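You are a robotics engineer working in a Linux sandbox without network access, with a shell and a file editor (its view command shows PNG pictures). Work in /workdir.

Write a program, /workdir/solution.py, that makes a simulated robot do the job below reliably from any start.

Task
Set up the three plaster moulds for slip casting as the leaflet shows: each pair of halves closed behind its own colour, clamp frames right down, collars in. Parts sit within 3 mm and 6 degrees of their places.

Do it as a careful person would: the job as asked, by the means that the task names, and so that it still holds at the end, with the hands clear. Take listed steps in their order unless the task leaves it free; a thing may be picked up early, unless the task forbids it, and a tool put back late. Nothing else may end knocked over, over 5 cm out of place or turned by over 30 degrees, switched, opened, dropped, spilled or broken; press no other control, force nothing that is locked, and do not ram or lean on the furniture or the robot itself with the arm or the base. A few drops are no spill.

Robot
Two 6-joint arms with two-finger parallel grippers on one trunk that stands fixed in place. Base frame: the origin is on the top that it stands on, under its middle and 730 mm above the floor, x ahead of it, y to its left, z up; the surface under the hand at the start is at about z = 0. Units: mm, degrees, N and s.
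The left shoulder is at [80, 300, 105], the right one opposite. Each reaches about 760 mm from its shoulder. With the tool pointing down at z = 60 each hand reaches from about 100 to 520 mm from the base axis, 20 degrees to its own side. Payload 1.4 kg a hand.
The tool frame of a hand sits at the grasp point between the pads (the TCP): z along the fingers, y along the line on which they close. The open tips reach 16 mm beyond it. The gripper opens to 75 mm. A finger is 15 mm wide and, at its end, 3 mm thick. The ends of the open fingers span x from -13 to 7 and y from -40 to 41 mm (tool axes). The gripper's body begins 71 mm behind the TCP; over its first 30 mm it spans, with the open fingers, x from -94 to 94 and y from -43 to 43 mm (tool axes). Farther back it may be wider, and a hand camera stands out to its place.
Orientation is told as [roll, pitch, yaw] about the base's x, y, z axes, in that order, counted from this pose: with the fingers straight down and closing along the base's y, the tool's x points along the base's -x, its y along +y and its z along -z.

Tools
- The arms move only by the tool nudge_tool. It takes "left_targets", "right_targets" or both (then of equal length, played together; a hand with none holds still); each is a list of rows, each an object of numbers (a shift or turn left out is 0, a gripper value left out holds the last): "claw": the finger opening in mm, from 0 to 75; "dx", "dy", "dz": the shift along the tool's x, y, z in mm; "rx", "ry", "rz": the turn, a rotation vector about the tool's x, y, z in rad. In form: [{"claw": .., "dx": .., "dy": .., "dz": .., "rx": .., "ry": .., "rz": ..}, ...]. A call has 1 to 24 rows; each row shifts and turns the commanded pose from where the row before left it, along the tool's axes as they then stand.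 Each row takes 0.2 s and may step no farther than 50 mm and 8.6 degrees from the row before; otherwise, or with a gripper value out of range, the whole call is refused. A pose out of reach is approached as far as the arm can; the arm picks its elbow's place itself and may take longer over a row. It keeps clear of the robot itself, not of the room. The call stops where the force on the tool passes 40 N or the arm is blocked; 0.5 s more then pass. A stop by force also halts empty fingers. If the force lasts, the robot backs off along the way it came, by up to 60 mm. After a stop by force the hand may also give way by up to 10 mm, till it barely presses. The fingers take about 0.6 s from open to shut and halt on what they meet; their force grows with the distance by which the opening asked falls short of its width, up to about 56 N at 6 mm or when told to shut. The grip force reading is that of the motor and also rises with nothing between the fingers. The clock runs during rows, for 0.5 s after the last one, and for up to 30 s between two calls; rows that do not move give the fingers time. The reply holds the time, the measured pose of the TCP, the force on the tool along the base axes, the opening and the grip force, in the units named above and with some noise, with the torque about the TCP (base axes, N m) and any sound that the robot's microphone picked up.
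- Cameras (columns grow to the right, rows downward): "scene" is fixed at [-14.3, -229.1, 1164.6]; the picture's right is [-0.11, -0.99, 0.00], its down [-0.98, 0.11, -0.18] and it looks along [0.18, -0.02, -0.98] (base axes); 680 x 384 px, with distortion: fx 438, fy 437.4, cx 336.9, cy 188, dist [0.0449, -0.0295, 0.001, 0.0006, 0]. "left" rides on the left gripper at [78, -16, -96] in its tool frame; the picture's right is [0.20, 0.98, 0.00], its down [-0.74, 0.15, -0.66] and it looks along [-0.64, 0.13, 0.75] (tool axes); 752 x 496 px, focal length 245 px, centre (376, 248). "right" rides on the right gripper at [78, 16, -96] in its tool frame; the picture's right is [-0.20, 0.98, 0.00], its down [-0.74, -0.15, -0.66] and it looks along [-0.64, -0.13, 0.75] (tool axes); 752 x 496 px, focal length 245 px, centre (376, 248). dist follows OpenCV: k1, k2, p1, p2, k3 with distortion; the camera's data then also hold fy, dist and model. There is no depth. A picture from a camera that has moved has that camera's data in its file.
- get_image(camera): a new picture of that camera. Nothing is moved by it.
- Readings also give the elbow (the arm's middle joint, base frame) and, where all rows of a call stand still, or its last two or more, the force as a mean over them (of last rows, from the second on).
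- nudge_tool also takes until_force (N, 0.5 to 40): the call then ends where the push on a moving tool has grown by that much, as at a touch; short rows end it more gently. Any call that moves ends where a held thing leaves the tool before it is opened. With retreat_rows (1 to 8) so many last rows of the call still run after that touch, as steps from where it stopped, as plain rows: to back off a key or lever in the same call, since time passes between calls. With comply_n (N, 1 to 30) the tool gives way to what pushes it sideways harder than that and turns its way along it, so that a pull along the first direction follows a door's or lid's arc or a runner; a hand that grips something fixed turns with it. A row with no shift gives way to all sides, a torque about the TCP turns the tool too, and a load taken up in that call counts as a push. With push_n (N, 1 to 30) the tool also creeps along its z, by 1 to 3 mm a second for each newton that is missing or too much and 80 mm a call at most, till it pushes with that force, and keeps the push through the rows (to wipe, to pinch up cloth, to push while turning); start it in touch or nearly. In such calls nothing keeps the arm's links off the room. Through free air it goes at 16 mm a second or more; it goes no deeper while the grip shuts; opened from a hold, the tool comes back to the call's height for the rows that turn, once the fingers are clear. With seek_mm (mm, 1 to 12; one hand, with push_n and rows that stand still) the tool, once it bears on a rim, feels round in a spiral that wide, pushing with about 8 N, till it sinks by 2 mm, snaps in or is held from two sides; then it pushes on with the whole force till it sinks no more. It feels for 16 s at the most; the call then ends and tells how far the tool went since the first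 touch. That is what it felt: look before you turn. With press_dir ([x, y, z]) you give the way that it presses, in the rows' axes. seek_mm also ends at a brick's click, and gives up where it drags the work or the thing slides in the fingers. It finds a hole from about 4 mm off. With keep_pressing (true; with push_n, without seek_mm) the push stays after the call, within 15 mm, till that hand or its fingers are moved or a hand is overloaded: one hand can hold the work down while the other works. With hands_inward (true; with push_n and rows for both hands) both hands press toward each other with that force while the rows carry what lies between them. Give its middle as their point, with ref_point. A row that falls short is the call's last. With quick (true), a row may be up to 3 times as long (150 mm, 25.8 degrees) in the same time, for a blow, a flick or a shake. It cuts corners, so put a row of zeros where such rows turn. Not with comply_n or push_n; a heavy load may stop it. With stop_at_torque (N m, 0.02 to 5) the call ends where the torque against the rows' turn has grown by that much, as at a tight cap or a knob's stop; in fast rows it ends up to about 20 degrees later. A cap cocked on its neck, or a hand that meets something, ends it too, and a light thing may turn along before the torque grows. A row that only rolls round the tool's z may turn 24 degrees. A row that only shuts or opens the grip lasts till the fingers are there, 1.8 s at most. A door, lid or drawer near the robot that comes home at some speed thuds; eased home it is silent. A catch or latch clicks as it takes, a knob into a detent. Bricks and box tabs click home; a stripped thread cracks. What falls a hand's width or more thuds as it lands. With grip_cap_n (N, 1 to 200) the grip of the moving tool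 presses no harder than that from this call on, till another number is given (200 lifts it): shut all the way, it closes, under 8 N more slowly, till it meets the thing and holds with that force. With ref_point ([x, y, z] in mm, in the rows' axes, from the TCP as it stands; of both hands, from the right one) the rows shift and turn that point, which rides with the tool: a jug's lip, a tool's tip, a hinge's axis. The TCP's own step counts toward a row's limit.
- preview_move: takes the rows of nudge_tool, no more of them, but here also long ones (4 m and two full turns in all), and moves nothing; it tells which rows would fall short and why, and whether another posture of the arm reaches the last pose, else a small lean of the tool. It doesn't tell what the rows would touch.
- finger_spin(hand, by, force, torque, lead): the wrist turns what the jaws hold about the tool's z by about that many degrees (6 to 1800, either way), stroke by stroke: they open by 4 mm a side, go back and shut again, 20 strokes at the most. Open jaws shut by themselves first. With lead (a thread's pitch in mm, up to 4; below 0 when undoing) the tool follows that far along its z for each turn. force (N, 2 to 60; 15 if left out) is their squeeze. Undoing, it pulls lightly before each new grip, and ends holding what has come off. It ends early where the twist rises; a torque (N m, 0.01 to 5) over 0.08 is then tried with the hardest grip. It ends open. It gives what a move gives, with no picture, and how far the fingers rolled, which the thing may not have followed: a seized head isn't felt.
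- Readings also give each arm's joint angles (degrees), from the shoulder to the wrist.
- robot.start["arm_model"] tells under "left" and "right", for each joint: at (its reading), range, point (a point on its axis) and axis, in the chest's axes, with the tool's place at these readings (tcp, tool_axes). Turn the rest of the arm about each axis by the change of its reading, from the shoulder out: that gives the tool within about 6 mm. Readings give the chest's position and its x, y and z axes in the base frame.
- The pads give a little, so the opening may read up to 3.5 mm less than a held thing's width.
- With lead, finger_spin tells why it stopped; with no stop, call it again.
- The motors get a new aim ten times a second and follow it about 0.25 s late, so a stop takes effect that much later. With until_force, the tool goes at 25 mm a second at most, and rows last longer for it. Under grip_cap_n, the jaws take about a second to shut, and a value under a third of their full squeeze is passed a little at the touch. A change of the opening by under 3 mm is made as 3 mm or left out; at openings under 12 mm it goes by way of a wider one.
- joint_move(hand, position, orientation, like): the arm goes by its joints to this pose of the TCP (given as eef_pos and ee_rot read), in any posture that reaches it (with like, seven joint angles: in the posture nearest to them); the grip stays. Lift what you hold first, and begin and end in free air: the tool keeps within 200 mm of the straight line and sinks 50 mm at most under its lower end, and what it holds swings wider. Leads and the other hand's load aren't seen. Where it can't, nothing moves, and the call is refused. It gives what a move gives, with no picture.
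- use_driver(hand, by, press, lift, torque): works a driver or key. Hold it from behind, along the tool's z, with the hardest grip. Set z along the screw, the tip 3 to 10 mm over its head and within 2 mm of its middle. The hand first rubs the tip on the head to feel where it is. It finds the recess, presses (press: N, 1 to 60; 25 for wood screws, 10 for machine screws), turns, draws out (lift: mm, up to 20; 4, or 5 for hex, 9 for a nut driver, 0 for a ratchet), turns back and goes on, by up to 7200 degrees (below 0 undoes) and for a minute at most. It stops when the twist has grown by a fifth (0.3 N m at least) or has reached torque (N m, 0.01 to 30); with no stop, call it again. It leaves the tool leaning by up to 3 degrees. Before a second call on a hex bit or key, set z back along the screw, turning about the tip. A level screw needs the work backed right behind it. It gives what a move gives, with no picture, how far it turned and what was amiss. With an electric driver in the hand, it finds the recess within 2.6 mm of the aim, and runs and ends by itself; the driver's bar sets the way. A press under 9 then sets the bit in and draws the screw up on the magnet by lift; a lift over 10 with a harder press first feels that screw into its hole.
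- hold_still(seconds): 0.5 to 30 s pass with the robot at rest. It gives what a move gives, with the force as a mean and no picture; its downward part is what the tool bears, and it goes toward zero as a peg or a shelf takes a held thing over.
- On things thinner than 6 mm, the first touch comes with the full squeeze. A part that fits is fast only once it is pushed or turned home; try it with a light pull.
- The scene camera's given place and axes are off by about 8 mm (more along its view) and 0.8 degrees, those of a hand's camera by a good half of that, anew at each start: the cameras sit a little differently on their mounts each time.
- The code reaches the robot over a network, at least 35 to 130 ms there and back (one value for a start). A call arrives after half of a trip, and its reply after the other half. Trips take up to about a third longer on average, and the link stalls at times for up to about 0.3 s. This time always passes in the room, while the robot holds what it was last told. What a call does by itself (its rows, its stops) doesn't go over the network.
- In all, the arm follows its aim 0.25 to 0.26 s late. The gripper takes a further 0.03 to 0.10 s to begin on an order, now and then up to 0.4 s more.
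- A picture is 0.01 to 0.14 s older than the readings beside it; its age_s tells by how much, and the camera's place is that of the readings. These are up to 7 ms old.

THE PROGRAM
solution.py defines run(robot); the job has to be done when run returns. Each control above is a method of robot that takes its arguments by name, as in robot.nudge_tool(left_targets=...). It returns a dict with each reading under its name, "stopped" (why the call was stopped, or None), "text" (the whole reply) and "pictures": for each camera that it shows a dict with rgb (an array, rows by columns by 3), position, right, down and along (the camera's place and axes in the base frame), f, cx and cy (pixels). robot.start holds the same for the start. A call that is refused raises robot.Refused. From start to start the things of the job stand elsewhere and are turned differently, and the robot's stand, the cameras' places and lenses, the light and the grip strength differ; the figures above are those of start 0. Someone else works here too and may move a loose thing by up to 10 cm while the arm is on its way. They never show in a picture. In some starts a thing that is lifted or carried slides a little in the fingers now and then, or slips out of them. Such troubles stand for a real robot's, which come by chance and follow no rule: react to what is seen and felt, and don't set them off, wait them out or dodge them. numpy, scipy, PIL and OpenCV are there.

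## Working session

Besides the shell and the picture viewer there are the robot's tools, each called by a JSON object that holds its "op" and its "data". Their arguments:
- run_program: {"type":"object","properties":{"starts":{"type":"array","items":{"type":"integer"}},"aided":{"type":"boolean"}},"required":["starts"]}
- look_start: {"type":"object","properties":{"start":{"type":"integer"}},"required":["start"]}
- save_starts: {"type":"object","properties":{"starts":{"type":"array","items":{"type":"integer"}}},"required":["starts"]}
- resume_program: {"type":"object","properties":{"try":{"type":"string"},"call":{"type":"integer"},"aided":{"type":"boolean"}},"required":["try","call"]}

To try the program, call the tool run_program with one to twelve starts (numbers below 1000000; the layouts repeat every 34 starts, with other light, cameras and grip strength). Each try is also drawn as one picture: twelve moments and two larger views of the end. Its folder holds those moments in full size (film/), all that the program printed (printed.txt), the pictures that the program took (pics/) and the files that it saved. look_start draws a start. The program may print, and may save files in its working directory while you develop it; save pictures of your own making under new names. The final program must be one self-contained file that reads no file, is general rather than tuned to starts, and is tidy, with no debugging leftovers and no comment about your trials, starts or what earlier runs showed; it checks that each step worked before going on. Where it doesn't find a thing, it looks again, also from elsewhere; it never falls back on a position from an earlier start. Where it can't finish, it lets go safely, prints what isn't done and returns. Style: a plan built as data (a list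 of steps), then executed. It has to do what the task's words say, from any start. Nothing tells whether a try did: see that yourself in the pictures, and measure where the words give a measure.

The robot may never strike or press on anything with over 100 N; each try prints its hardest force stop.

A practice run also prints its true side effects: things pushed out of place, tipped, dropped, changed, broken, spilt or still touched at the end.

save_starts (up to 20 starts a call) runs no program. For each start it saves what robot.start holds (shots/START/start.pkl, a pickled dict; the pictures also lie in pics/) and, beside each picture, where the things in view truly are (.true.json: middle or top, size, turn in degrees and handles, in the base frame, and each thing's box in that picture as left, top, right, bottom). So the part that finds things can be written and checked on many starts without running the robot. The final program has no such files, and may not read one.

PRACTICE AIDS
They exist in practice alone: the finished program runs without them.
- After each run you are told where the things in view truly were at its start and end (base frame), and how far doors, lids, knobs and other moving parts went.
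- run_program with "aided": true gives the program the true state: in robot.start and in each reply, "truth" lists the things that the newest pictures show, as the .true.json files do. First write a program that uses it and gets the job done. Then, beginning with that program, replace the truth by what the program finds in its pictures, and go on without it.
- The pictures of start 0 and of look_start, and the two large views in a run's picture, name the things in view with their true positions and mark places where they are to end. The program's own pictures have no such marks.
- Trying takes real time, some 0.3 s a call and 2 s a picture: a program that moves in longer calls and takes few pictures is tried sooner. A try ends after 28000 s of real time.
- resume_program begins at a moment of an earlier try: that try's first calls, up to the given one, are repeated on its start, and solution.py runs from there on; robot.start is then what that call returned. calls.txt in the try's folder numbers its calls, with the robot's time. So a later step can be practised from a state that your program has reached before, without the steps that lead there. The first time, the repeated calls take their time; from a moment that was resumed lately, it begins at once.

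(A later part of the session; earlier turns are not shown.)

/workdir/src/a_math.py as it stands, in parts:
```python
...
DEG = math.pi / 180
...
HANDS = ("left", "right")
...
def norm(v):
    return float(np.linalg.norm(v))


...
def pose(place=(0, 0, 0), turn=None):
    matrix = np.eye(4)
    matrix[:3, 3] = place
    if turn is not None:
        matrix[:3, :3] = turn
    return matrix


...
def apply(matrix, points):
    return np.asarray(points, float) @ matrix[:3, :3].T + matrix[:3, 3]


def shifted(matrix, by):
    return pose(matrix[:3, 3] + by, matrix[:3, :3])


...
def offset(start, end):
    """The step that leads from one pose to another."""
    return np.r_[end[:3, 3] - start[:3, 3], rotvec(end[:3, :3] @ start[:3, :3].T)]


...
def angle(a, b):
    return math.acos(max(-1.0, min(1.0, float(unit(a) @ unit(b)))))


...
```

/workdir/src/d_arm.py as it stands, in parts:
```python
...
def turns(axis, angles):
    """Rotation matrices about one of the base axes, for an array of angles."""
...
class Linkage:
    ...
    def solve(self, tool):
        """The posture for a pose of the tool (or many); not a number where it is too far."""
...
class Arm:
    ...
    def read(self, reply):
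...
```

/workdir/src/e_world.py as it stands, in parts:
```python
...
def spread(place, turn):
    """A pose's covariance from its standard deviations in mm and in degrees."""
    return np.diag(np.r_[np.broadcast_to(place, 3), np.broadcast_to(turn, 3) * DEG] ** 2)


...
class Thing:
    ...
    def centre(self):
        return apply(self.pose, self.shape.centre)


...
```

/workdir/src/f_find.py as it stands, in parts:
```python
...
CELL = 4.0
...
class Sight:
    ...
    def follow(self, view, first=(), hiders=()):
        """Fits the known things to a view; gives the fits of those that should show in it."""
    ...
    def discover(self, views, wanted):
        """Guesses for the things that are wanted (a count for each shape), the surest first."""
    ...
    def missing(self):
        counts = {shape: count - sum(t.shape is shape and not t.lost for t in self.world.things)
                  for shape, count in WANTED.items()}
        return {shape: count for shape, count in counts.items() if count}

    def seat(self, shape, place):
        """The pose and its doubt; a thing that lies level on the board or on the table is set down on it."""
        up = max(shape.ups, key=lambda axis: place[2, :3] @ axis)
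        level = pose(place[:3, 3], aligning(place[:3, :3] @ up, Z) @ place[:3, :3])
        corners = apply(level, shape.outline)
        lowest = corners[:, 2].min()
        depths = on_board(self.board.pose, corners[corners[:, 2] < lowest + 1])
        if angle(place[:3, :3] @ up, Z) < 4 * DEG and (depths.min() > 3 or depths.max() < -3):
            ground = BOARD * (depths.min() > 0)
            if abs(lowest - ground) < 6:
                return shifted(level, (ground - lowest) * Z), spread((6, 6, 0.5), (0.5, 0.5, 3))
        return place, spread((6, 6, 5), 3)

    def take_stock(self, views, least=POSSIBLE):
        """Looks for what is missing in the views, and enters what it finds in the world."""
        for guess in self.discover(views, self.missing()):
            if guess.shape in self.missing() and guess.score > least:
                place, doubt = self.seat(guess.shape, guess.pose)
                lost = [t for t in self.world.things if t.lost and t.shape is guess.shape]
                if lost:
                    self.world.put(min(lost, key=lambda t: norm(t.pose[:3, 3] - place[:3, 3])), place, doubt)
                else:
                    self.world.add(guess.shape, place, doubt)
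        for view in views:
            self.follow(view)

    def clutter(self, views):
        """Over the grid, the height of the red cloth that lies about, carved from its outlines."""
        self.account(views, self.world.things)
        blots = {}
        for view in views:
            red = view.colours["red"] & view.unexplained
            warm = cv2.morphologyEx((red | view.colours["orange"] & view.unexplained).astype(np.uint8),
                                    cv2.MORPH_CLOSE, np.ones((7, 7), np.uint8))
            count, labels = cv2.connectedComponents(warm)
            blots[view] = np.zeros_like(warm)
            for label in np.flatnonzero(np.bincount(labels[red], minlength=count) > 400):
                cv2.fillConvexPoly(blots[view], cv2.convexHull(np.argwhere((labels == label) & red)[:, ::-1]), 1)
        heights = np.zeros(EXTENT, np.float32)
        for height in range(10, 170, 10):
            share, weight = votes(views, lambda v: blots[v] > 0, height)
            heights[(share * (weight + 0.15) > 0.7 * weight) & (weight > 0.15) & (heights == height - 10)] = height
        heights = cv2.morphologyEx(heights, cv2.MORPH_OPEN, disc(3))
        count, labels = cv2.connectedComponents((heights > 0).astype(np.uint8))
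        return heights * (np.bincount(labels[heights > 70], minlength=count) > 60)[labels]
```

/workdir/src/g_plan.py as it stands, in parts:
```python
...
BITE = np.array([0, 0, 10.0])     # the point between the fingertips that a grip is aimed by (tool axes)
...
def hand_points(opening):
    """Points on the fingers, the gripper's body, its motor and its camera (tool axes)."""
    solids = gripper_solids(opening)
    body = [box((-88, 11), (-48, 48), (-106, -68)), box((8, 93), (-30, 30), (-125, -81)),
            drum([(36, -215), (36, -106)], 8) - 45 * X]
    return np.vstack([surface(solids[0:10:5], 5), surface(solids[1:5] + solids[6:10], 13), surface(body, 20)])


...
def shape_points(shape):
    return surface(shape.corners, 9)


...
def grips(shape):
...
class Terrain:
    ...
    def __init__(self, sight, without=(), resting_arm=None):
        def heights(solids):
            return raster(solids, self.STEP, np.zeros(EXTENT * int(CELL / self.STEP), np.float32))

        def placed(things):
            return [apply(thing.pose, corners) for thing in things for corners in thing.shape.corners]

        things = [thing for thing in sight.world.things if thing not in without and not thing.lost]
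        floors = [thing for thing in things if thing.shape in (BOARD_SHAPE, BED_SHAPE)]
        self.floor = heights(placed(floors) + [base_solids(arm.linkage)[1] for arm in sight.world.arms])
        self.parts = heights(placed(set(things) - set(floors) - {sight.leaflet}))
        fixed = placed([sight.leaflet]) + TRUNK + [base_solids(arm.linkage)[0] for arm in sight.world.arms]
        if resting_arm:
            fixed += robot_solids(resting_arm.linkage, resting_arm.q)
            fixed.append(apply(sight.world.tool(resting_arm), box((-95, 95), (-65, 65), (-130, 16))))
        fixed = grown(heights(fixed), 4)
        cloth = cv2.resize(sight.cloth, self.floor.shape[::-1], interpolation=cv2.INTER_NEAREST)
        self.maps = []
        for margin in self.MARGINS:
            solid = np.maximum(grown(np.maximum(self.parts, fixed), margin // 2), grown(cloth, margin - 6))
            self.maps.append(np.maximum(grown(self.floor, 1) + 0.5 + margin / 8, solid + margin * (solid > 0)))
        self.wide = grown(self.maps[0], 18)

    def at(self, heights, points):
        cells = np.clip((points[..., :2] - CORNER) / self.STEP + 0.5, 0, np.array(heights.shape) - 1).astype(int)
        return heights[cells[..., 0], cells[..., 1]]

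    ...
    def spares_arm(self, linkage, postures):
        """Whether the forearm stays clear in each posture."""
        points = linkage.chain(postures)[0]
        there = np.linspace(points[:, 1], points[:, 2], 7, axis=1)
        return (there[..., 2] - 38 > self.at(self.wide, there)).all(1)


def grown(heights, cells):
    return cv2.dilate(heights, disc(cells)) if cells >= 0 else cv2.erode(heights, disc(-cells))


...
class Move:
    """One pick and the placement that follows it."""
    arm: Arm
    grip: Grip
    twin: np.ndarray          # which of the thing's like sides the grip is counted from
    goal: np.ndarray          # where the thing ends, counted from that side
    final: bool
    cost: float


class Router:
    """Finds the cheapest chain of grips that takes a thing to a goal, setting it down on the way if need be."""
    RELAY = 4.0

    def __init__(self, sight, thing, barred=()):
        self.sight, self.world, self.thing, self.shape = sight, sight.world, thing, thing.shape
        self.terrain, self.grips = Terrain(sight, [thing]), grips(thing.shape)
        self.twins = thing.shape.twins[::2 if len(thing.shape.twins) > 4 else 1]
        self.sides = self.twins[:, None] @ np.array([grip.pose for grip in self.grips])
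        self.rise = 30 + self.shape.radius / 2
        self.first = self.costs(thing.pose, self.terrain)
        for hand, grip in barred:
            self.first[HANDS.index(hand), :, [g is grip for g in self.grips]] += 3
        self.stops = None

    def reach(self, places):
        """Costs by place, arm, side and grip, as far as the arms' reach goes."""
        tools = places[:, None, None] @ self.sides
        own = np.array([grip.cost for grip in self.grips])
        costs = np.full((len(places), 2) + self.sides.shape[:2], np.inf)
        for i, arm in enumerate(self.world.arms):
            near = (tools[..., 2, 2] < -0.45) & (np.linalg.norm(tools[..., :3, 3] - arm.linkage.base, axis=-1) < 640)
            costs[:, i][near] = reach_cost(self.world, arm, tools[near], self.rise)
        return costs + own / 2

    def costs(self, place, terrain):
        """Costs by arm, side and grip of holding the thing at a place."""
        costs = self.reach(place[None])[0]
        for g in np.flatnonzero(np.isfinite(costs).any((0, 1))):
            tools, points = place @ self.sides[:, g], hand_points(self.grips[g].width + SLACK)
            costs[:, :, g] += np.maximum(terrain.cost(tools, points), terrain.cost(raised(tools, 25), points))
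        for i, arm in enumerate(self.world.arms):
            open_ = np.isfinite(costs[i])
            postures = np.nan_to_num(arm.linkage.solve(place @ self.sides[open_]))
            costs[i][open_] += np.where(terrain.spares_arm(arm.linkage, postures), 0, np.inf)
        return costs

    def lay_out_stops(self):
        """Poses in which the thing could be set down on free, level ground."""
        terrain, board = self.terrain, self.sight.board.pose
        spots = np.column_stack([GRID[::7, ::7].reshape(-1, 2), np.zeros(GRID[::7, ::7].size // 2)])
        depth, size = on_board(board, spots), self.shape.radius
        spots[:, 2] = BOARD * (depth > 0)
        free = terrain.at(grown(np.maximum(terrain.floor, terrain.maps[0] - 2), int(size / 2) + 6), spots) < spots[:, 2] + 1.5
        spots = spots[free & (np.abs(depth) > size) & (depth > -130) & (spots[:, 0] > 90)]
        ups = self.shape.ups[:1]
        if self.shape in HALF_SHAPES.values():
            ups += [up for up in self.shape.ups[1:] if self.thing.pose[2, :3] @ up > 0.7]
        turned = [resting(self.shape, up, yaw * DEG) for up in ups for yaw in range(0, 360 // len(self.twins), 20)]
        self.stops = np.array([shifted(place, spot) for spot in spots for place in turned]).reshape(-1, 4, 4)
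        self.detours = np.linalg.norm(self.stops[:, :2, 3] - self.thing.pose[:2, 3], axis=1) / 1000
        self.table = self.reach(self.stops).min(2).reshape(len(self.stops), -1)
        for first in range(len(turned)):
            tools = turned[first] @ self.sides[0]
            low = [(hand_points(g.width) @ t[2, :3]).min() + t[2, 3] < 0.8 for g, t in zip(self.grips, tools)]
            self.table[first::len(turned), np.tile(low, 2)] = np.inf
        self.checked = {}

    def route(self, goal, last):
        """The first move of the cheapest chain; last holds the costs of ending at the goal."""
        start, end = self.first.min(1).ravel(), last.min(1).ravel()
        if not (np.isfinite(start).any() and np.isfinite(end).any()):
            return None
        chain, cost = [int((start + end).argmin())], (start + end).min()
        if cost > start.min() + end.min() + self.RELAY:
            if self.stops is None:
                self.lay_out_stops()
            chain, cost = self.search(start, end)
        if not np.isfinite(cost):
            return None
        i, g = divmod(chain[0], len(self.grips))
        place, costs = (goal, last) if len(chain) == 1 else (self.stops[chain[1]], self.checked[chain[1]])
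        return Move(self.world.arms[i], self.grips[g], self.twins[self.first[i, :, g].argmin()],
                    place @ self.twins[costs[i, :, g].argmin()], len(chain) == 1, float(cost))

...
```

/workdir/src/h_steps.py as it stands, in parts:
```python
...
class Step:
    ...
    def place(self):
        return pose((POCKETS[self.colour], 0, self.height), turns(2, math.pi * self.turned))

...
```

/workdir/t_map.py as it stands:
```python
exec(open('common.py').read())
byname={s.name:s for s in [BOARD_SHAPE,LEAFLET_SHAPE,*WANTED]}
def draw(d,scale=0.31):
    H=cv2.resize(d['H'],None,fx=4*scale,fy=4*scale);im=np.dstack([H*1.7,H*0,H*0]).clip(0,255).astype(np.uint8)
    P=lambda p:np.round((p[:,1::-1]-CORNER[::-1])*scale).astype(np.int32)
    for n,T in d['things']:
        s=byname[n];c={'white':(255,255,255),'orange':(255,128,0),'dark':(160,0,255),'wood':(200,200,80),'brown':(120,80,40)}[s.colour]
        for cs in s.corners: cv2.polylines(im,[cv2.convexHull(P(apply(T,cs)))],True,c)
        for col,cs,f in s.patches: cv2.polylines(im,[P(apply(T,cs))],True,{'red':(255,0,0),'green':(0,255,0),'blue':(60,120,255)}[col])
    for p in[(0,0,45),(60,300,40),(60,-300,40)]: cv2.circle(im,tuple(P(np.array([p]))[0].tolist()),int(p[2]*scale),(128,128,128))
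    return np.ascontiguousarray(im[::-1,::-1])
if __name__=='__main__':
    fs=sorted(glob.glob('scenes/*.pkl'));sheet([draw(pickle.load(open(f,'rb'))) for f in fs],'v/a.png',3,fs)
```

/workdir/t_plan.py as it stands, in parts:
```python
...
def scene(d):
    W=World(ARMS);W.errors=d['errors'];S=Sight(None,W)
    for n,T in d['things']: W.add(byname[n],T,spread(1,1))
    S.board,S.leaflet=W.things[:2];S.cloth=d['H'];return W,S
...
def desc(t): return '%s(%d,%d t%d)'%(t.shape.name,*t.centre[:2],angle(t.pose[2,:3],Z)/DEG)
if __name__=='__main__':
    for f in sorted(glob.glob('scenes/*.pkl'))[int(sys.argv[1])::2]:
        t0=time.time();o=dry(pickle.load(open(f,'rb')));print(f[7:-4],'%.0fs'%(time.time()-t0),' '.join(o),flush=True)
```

```bash
cd /workdir && cat > t_why.py <<'E'
exec(open('t_plan.py').read().split("if __name__=='__main__':\n    for f")[0])
def why(S,t,keep=None):
    W=S.world;r=Router(S,t);R=r.reach(t.pose[None])[0];print(desc(t),'yaw',round(math.degrees(math.atan2(t.pose[1,1],t.pose[0,1]))))
    rows=[]
    for i,k,g in np.argwhere(np.isfinite(R)):
        T=t.pose@r.sides[k,g];P=hand_points(r.grips[g].width+SLACK);X_=apply(T,P);pen=r.terrain.at(r.terrain.maps[0],X_)-X_[:,2];w=pen.argmax()
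        rows.append((round(float(pen[w])),int((pen>0).sum()),HANDS[i],int(k),round(angle(r.grips[g].pose[:3,2],-Z)/DEG),round(float(R[i,k,g]),1),P[w].round().tolist(),X_[w].round().tolist(),bool(r.terrain.spares_arm(W.arms[i].linkage,W.arms[i].linkage.solve(T[None]))[0])))
    for x in sorted(rows)[:4]: print('   ',x)
    return r
if __name__=='__main__':
  for a in sys.argv[1:]:
    st,x,y=map(int,a.split(','));W,S=scene(pickle.load(open(f'scenes/{st}.pkl','rb')))
    t=min(W.things[2:],key=lambda t:norm(t.centre[:2]-(x,y)));print(st,'leaflet',S.leaflet.pose[:3,3]);why(S,t)
E
export OMP_NUM_THREADS=1 OPENBLAS_NUM_THREADS=1; python t_why.py 116,386,-612 104,461,-273 108,449,-239 132,254,-667
```

```text
116 leaflet [ 533.93 -216.97    0.55]
green half(386,-612 t12) yaw 150
104 leaflet [526.01  -5.09   0.83]
frame(461,-273 t1) yaw 105
    (0, 2, 'right', 1, 40, 1.6, [-6.0, 39.0, 16.0], [424.0, -283.0, 10.0], True)
    (1, 2, 'right', 3, 20, 0.7, [-6.0, -39.0, 16.0], [425.0, -287.0, 9.0], True)
    (1, 2, 'right', 3, 40, 1.6, [7.0, -39.0, 16.0], [423.0, -282.0, 9.0], True)
    (1, 3, 'right', 3, 10, 0.5, [-6.0, -39.0, 16.0], [425.0, -288.0, 9.0], True)
108 leaflet [523.17  -4.33  -0.77]
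frame(449,-239 t3) yaw 89
    (1, 4, 'right', 3, 40, 1.4, [-6.0, -39.0, 16.0], [410.0, -239.0, 10.0], True)
    (1, 6, 'right', 3, 30, 0.9, [-6.0, -39.0, 16.0], [410.0, -241.0, 9.0], True)
    (2, 4, 'right', 1, 30, 0.9, [7.0, 39.0, 16.0], [410.0, -242.0, 8.0], True)
    (2, 4, 'right', 1, 40, 1.4, [7.0, 39.0, 16.0], [410.0, -241.0, 9.0], True)
132 leaflet [ 524.47 -213.09    0.  ]
blue half(254,-667 t89) yaw 160
    (18, 1, 'right', 0, 130, 1.2, [-92.0, 61.0, -64.0], [302.0, -712.0, 134.0], True)
    (64, 16, 'right', 0, 100, 0.1, [-34.0, 59.0, -55.0], [300.0, -711.0, 88.0], True)
    (67, 8, 'right', 0, 120, 0.7, [-61.0, 56.0, -44.0], [297.0, -714.0, 95.0], True)
    (90, 9, 'right', 0, 110, 0.4, [-46.0, 48.0, -31.0], [287.0, -714.0, 72.0], True)
```

```bash
cd /workdir && python - <<'E'
s=open('/workdir/src/g_plan.py').read()
s=s.replace("grown(cloth, margin - 6))","grown(cloth, min(6, 2 * margin - 12)))")
s=s.replace('''    twin: np.ndarray          # which of the thing's like sides the grip is counted from
''','''    twin: np.ndarray          # which of the thing's like sides the grip is counted from
    pick: np.ndarray          # the tool in the thing's axes as the fingers close
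''')
s=s.replace('''        self.first = self.costs(thing.pose, self.terrain)
''','''        slants = [pose(BITE) @ pose(turn=turns(0, slant * DEG)) @ pose(-BITE) for slant in self.SLANTS]
        self.picks = np.concatenate([self.sides @ slant for slant in slants])
        self.first = self.costs(thing.pose, self.terrain, self.picks)
        self.first += np.repeat(np.abs(self.SLANTS) / 4, len(self.twins))[:, None]
''')
s=s.replace("    RELAY = 4.0\n","    RELAY = 4.0\n    SLANTS = (0, -10, 10, -20, 20)     # the fingers may meet a far thing askew; it turns as they close\n")
s=s.replace("def reach(self, places):","def reach(self, places, sides):").replace("tools = places[:, None, None] @ self.sides","tools = places[:, None, None] @ sides").replace("+ self.sides.shape[:2], np.inf)","+ sides.shape[:2], np.inf)")
s=s.replace("def costs(self, place, terrain):","def costs(self, place, terrain, sides=None):").replace("        costs = self.reach(place[None])[0]\n","        sides = self.sides if sides is None else sides\n        costs = self.reach(place[None], sides)[0]\n")
s=s.replace("place @ self.sides[:, g], hand","place @ sides[:, g], hand").replace("solve(place @ self.sides[open_])","solve(place @ sides[open_])").replace("self.reach(self.stops).min(2)","self.reach(self.stops, self.sides).min(2)")
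s=s.replace('''        return Move(self.world.arms[i], self.grips[g], self.twins[self.first[i, :, g].argmin()],
''','''        side = self.first[i, :, g].argmin()
        return Move(self.world.arms[i], self.grips[g], self.twins[side % len(self.twins)], self.picks[side, g],
''')
open('/workdir/src/g_plan.py','w').write(s)
s=open('/workdir/src/f_find.py').read()
s=s.replace('''        return heights * (np.bincount(labels[heights > 70], minlength=count) > 60)[labels]
''','''        heap = (np.bincount(labels[heights > 70], minlength=count) > 60)[labels] & (heights > 0)
        return heap * np.minimum(heights, 30 + 2.5 * CELL * cv2.distanceTransform(heap.astype(np.uint8), cv2.DIST_L2, 5))
''')
s=s.replace('''        if angle(place[:3, :3] @ up, Z) < 4 * DEG and (depths.min() > 3 or depths.max() < -3):
            ground = BOARD * (depths.min() > 0)
''','''        if angle(place[:3, :3] @ up, Z) < 4.5 * DEG and (depths.mean() > 8 or depths.max() < -3):
            ground = BOARD * (depths.mean() > 0)
''')
i=s.index("    def take_stock(");j=s.index("    def clutter(")
s=s[:i]+'''    def take_stock(self, views):
        """Looks for what is missing in the views, and enters what it finds in the world."""
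        world, found = self.world, []
        for guess in self.discover(views, self.missing()):
            if guess.shape in self.missing():
                lost = [thing for thing in world.things if thing.lost and thing.shape is guess.shape]
                found.append(min(lost, key=lambda t: norm(t.pose[:3, 3] - guess.pose[:3, 3])) if lost
                             else world.add(guess.shape, guess.pose, guess.doubt))
                world.put(found[-1], guess.pose, guess.doubt)
        for _ in range(2 if found else 0):
            for thing in found:
                world.put(thing, *self.seat(thing.shape, thing.pose))
            for view in views:
                self.follow(view)

'''+s[j:]
open('/workdir/src/f_find.py','w').write(s)
s=open('t_why.py').read().replace("r.reach(t.pose[None])","r.reach(t.pose[None],r.picks)").replace("r.sides[k,g]","r.picks[k,g]");open('t_why.py','w').write(s)
E
export OMP_NUM_THREADS=1 OPENBLAS_NUM_THREADS=1; (python t_find.py 0 > o0.txt 2>&1 & python t_find.py 1 > o1.txt 2>&1; wait; cat o0.txt o1.txt | cut -c1-60 | tr '\n' ';'); echo
```

```text
102 6+24s []  130.0;105 6+26s [] S(126,-191,14 t89)? 160.0;110 5+22s [] T(316,-174,44 t0)? 160.0;116 4+20s []  150.0;121 4+25s []  160.0;129 5+36s []  160.0;104 6+26s []  160.0;108 5+23s []  160.0;112 5+21s []  160.0;119 4+30s []  160.0;123 4+25s [] M(232,-237,34 t9)? F(142,-41,16 t7)? 160.0;132 5+26s []  150.0;
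```

```bash
cd /workdir && export OMP_NUM_THREADS=1 OPENBLAS_NUM_THREADS=1; (timeout 500 python t_plan.py 0 > o0.txt 2>&1 & timeout 500 python t_plan.py 1 > o1.txt 2>&1; wait; cat o0.txt o1.txt)
```

```text
102 18s r10:0 l10:1 r10:3 | r0:0 r10:0 r0:1 | r0:1 r10:2 l0r0:5 | r10:0 r10:1 r10:1 | r10:0 r10:1 r20:1 |
105 34s l0:0 l0:0 l10:0 | l0:0 l10:1 l0:1 | r10:1 l110r50l10:12 r110l50l10:15 | r20:1 l20:2 r10l10:5 | l10:0 l10:0 l10:1 |
110 22s r0:0 l0:0 l10:0 | l10:0 r10:0 r10:4 | l10:1 l10:1 r0r10:5 | r10:1 r20:2 r20:2 | l10:0 l20:1 l20:1 |
116 21s r0:0 r0:0 r0:0 | r0:0 l10:1 l10:2 | r0r10:5 r10:7 r110r50r10:13 | r10:1 FAIL:['frame of the blue mould', 'frame of the green mould'] [('frame(476,-466 t1)', np.False_), ('frame(460,-539 t0)', np.False_)]
121 30s l0:0 r20:2 l0:3 | l0:0 l10:0 r10l0:5 | r0r10:4 r20l0:5 l100l50l10:12 | r10:1 r20:2 r30:4 | l10:0 l10:0 l10:0 |
129 36s l0:0 r10:0 l10:0 | l0:0 r10:0 l10:0 | r20:2 r0l0:5 l120l50r10:14 | r10:0 r20:1 r0l10:5 | l10:0 l10:1 l10:1 |
104 32s l0:0 r0:0 l0:1 | r10:1 r10:4 r20r10:6 | l0:1 l50l10:7 l110l50l10:12 | r0:1 r10:2 r20:4 | l10:0 l10:0 l10:1 |
108 21s r0:0 l0:0 l10:1 | l0:0 r10:0 l10:0 | r0:1 l20:3 r100r50r10:12 | r0:1 r10:1 FAIL:['frame of the green mould'] [('frame(449,-239 t3)', np.False_)]
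112 26s r0:0 l0:0 l10:0 | l10:0 l0:1 r0:1 | r10:1 r10:4 l110l50r10:13 | r10:0 r10:1 r10:1 | l20:1 l20:1 l20:1 |
119 34s l0:0 l10:0 r0l0:5 | l0:0 l10:0 l10:0 | r10:1 r20l0:5 r100r50l0:11 | r20:1 l20:1 l20:2 | l10:0 l10:0 l20:1 |
123 25s l0:0 l0:0 l0:0 | l10:0 l10:3 l10l10:5 | l10:2 r0l10:6 r0l10:6 | l20:1 l20:2 r20:2 | l10:1 l10:1 l10:1 |
132 25s r0:0 l20:1 r20:2 | r0:0 r10:0 r30:3 | r20:2 r0r10:5 r120r50r10:15 | r20:1 r10:2 r10:3 | r10:1 l30:3 r30:3 |
```

```bash
cd /workdir && export OMP_NUM_THREADS=1 OPENBLAS_NUM_THREADS=1; python t_why.py 116,476,-466 116,460,-539 108,449,-239; python - <<'E'
exec(open('t_plan.py').read().split("if __name__=='__main__':\n    for f")[0])
for f in sorted(glob.glob('scenes/*.pkl')):
    W,S=scene(pickle.load(open(f,'rb')));print(f,'board',offset(np.eye(4),S.board.pose)[2:5]*[1,57,57],[(round(apply(t.pose,t.shape.outline)[:,2].min(),1),round(angle(t.pose[2,:3],Z)/DEG,1)) for t in W.things if t.shape in(FRAME_SHAPE,COLLAR_SHAPE,BED_SHAPE)].__repr__().replace('np.float64',''))
E
```

```text
116 leaflet [ 533.93 -216.97    0.55]
frame(476,-466 t1) yaw 93
    (1, 4, 'right', 3, 40, 1.6, [7.0, 39.0, 16.0], [516.0, -463.0, 9.0], True)
    (1, 5, 'right', 1, 10, 0.5, [-6.0, -39.0, 16.0], [515.0, -460.0, 9.0], True)
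    (1, 6, 'right', 1, 20, 0.7, [-6.0, -39.0, 16.0], [515.0, -461.0, 9.0], True)
    (1, 6, 'right', 1, 30, 1.1, [-6.0, -39.0, 16.0], [515.0, -463.0, 10.0], True)
116 leaflet [ 533.93 -216.97    0.55]
frame(460,-539 t0) yaw 90
    (0, 4, 'right', 1, 30, 1.6, [-6.0, 39.0, 16.0], [422.0, -538.0, 10.0], True)
    (1, 4, 'right', 0, 40, 1.6, [7.0, 39.0, 16.0], [459.0, -501.0, 9.0], True)
    (1, 4, 'right', 1, 10, 1.7, [-6.0, 39.0, 16.0], [422.0, -535.0, 10.0], True)
    (1, 4, 'right', 1, 20, 1.5, [-6.0, 39.0, 16.0], [422.0, -536.0, 10.0], True)
108 leaflet [523.17  -4.33  -0.77]
frame(449,-239 t3) yaw 89
    (0, 2, 'right', 3, 40, 1.4, [-6.0, -39.0, 16.0], [410.0, -240.0, 10.0], True)
    (1, 2, 'right', 3, 30, 0.9, [-6.0, -39.0, 16.0], [410.0, -241.0, 10.0], True)
    (1, 4, 'right', 1, 20, 0.6, [7.0, 39.0, 16.0], [410.0, -244.0, 9.0], True)
    (1, 4, 'right', 1, 30, 0.9, [7.0, 39.0, 16.0], [410.0, -242.0, 9.0], True)
scenes/102.pkl board [-0.13 -0.05 -0.01] [((8.9), 0.1), ((8.8), 0.1), ((8.5), 0.1), ((9.0), 0.1), ((-0.6), 3.1), ((8.4), 0.3), ((5.5), 5.3)]
scenes/104.pkl board [-0.04 -0.06  0.  ] [((8.0), 0.2), ((9.3), 0.1), ((9.1), 0.1), ((8.6), 0.1), ((9.0), 0.1), ((4.6), 1.3), ((9.0), 0.0)]
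scenes/105.pkl board [-0.1   0.01  0.  ] [((8.9), 0.1), ((8.0), 0.2), ((9.3), 0.1), ((8.9), 0.1), ((8.9), 0.0), ((7.8), 0.8), ((8.6), 0.1)]
scenes/108.pkl board [-0.09 -0.07 -0.09] [((7.3), 0.4), ((8.9), 0.2), ((8.1), 0.3), ((8.1), 0.2), ((8.5), 0.4), ((8.8), 0.2), ((0.9), 3.4)]
scenes/110.pkl board [ 0.01 -0.11 -0.05] [((8.8), 0.1), ((7.5), 0.1), ((8.2), 0.4), ((8.8), 0.1), ((8.7), 0.3), ((8.5), 0.1), ((8.1), 0.5)]
scenes/112.pkl board [ 0.02 -0.03 -0.05] [((9.0), 0.2), ((8.3), 0.3), ((8.4), 0.3), ((8.9), 0.2), ((6.8), 0.7), ((8.8), 0.3), ((8.4), 0.2)]
scenes/116.pkl board [ 0.01 -0.08 -0.02] [((7.1), 0.3), ((7.7), 0.4), ((2.0), 1.2), ((8.8), 0.2), ((8.7), 0.3), ((8.8), 0.1), ((2.7), 0.9)]
scenes/119.pkl board [ 0.02  0.07 -0.09] [((8.5), 0.1), ((8.2), 0.1), ((8.9), 0.1), ((9.0), 0.0), ((8.1), 0.2), ((9.0), 0.0), ((8.1), 0.7)]
scenes/121.pkl board [-0.04 -0.08 -0.01] [((8.9), 0.1), ((8.9), 0.1), ((8.0), 0.2), ((8.3), 0.2), ((8.4), 0.2), ((4.2), 6.4), ((8.3), 0.2)]
scenes/123.pkl board [-0.14 -0.05  0.02] [((9.2), 0.1), ((9.1), 0.1), ((8.1), 0.2), ((8.7), 0.2), ((8.7), 0.1), ((8.5), 0.2), ((9.0), 0.1)]
scenes/129.pkl board [ 0.13  0.13 -0.03] [((8.5), 0.3), ((8.2), 0.1), ((8.3), 0.3), ((8.8), 0.3), ((8.7), 0.2), ((8.6), 0.3), ((8.4), 0.4)]
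scenes/132.pkl board [ 0.02 -0.04  0.02] [((8.9), 0.1), ((7.9), 0.2), ((9.3), 0.2), ((4.2), 0.9), ((8.2), 0.7), ((8.9), 0.1), ((8.7), 0.2)]
```

```bash
cd /workdir && python - <<'E'
s=open('/workdir/src/g_plan.py').read()
s=s.replace('''        self.first = self.costs(thing.pose, self.terrain, self.picks)
''','''        points = apply(thing.pose, shape_points(thing.shape))
        sunk = np.clip((self.terrain.at(self.terrain.floor, points) - points[:, 2]).max() - 0.5, 0, 8)
        self.first = self.costs(shifted(thing.pose, sunk * Z), self.terrain, self.picks)
''')
open('/workdir/src/g_plan.py','w').write(s)
s=open('/workdir/src/f_find.py').read()
s=s.replace('''        if angle(place[:3, :3] @ up, Z) < 4.5 * DEG and (depths.mean() > 8 or depths.max() < -3):
''','''        if angle(place[:3, :3] @ up, Z) * shape.radius < 4.5 + 2 * (shape is COLLAR_SHAPE) and (
                depths.mean() > 6 or depths.max() < -3):
''').replace("if abs(lowest - ground) < 6:","if abs(lowest - ground) < 8:").replace("spread((6, 6, 0.5), (0.5, 0.5, 3))","spread((6, 6, 0.4), (0.3, 0.3, 3))")
open('/workdir/src/f_find.py','w').write(s)
E
export OMP_NUM_THREADS=1 OPENBLAS_NUM_THREADS=1; (timeout 500 python t_plan.py 0 > o0.txt 2>&1 & timeout 500 python t_plan.py 1 > o1.txt 2>&1; wait; cat o0.txt o1.txt | grep -c FAIL; grep -h -E "^(116|108)" o0.txt o1.txt)
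```

```text
0
116 29s r0:0 r0:0 r0:0 | r0:0 l10:1 l10:2 | r0r10:5 r10:7 r110r50r10:13 | r10:0 r10:0 r10:1 | r10:0 l20:1 l20:1 |
108 29s r0:0 l0:0 l10:1 | l0:0 r10:0 l10:0 | r0:1 l20:3 r100r50r10:12 | r10:0 r10:1 r10:1 | l0:0 l10:1 l20:2 |
```

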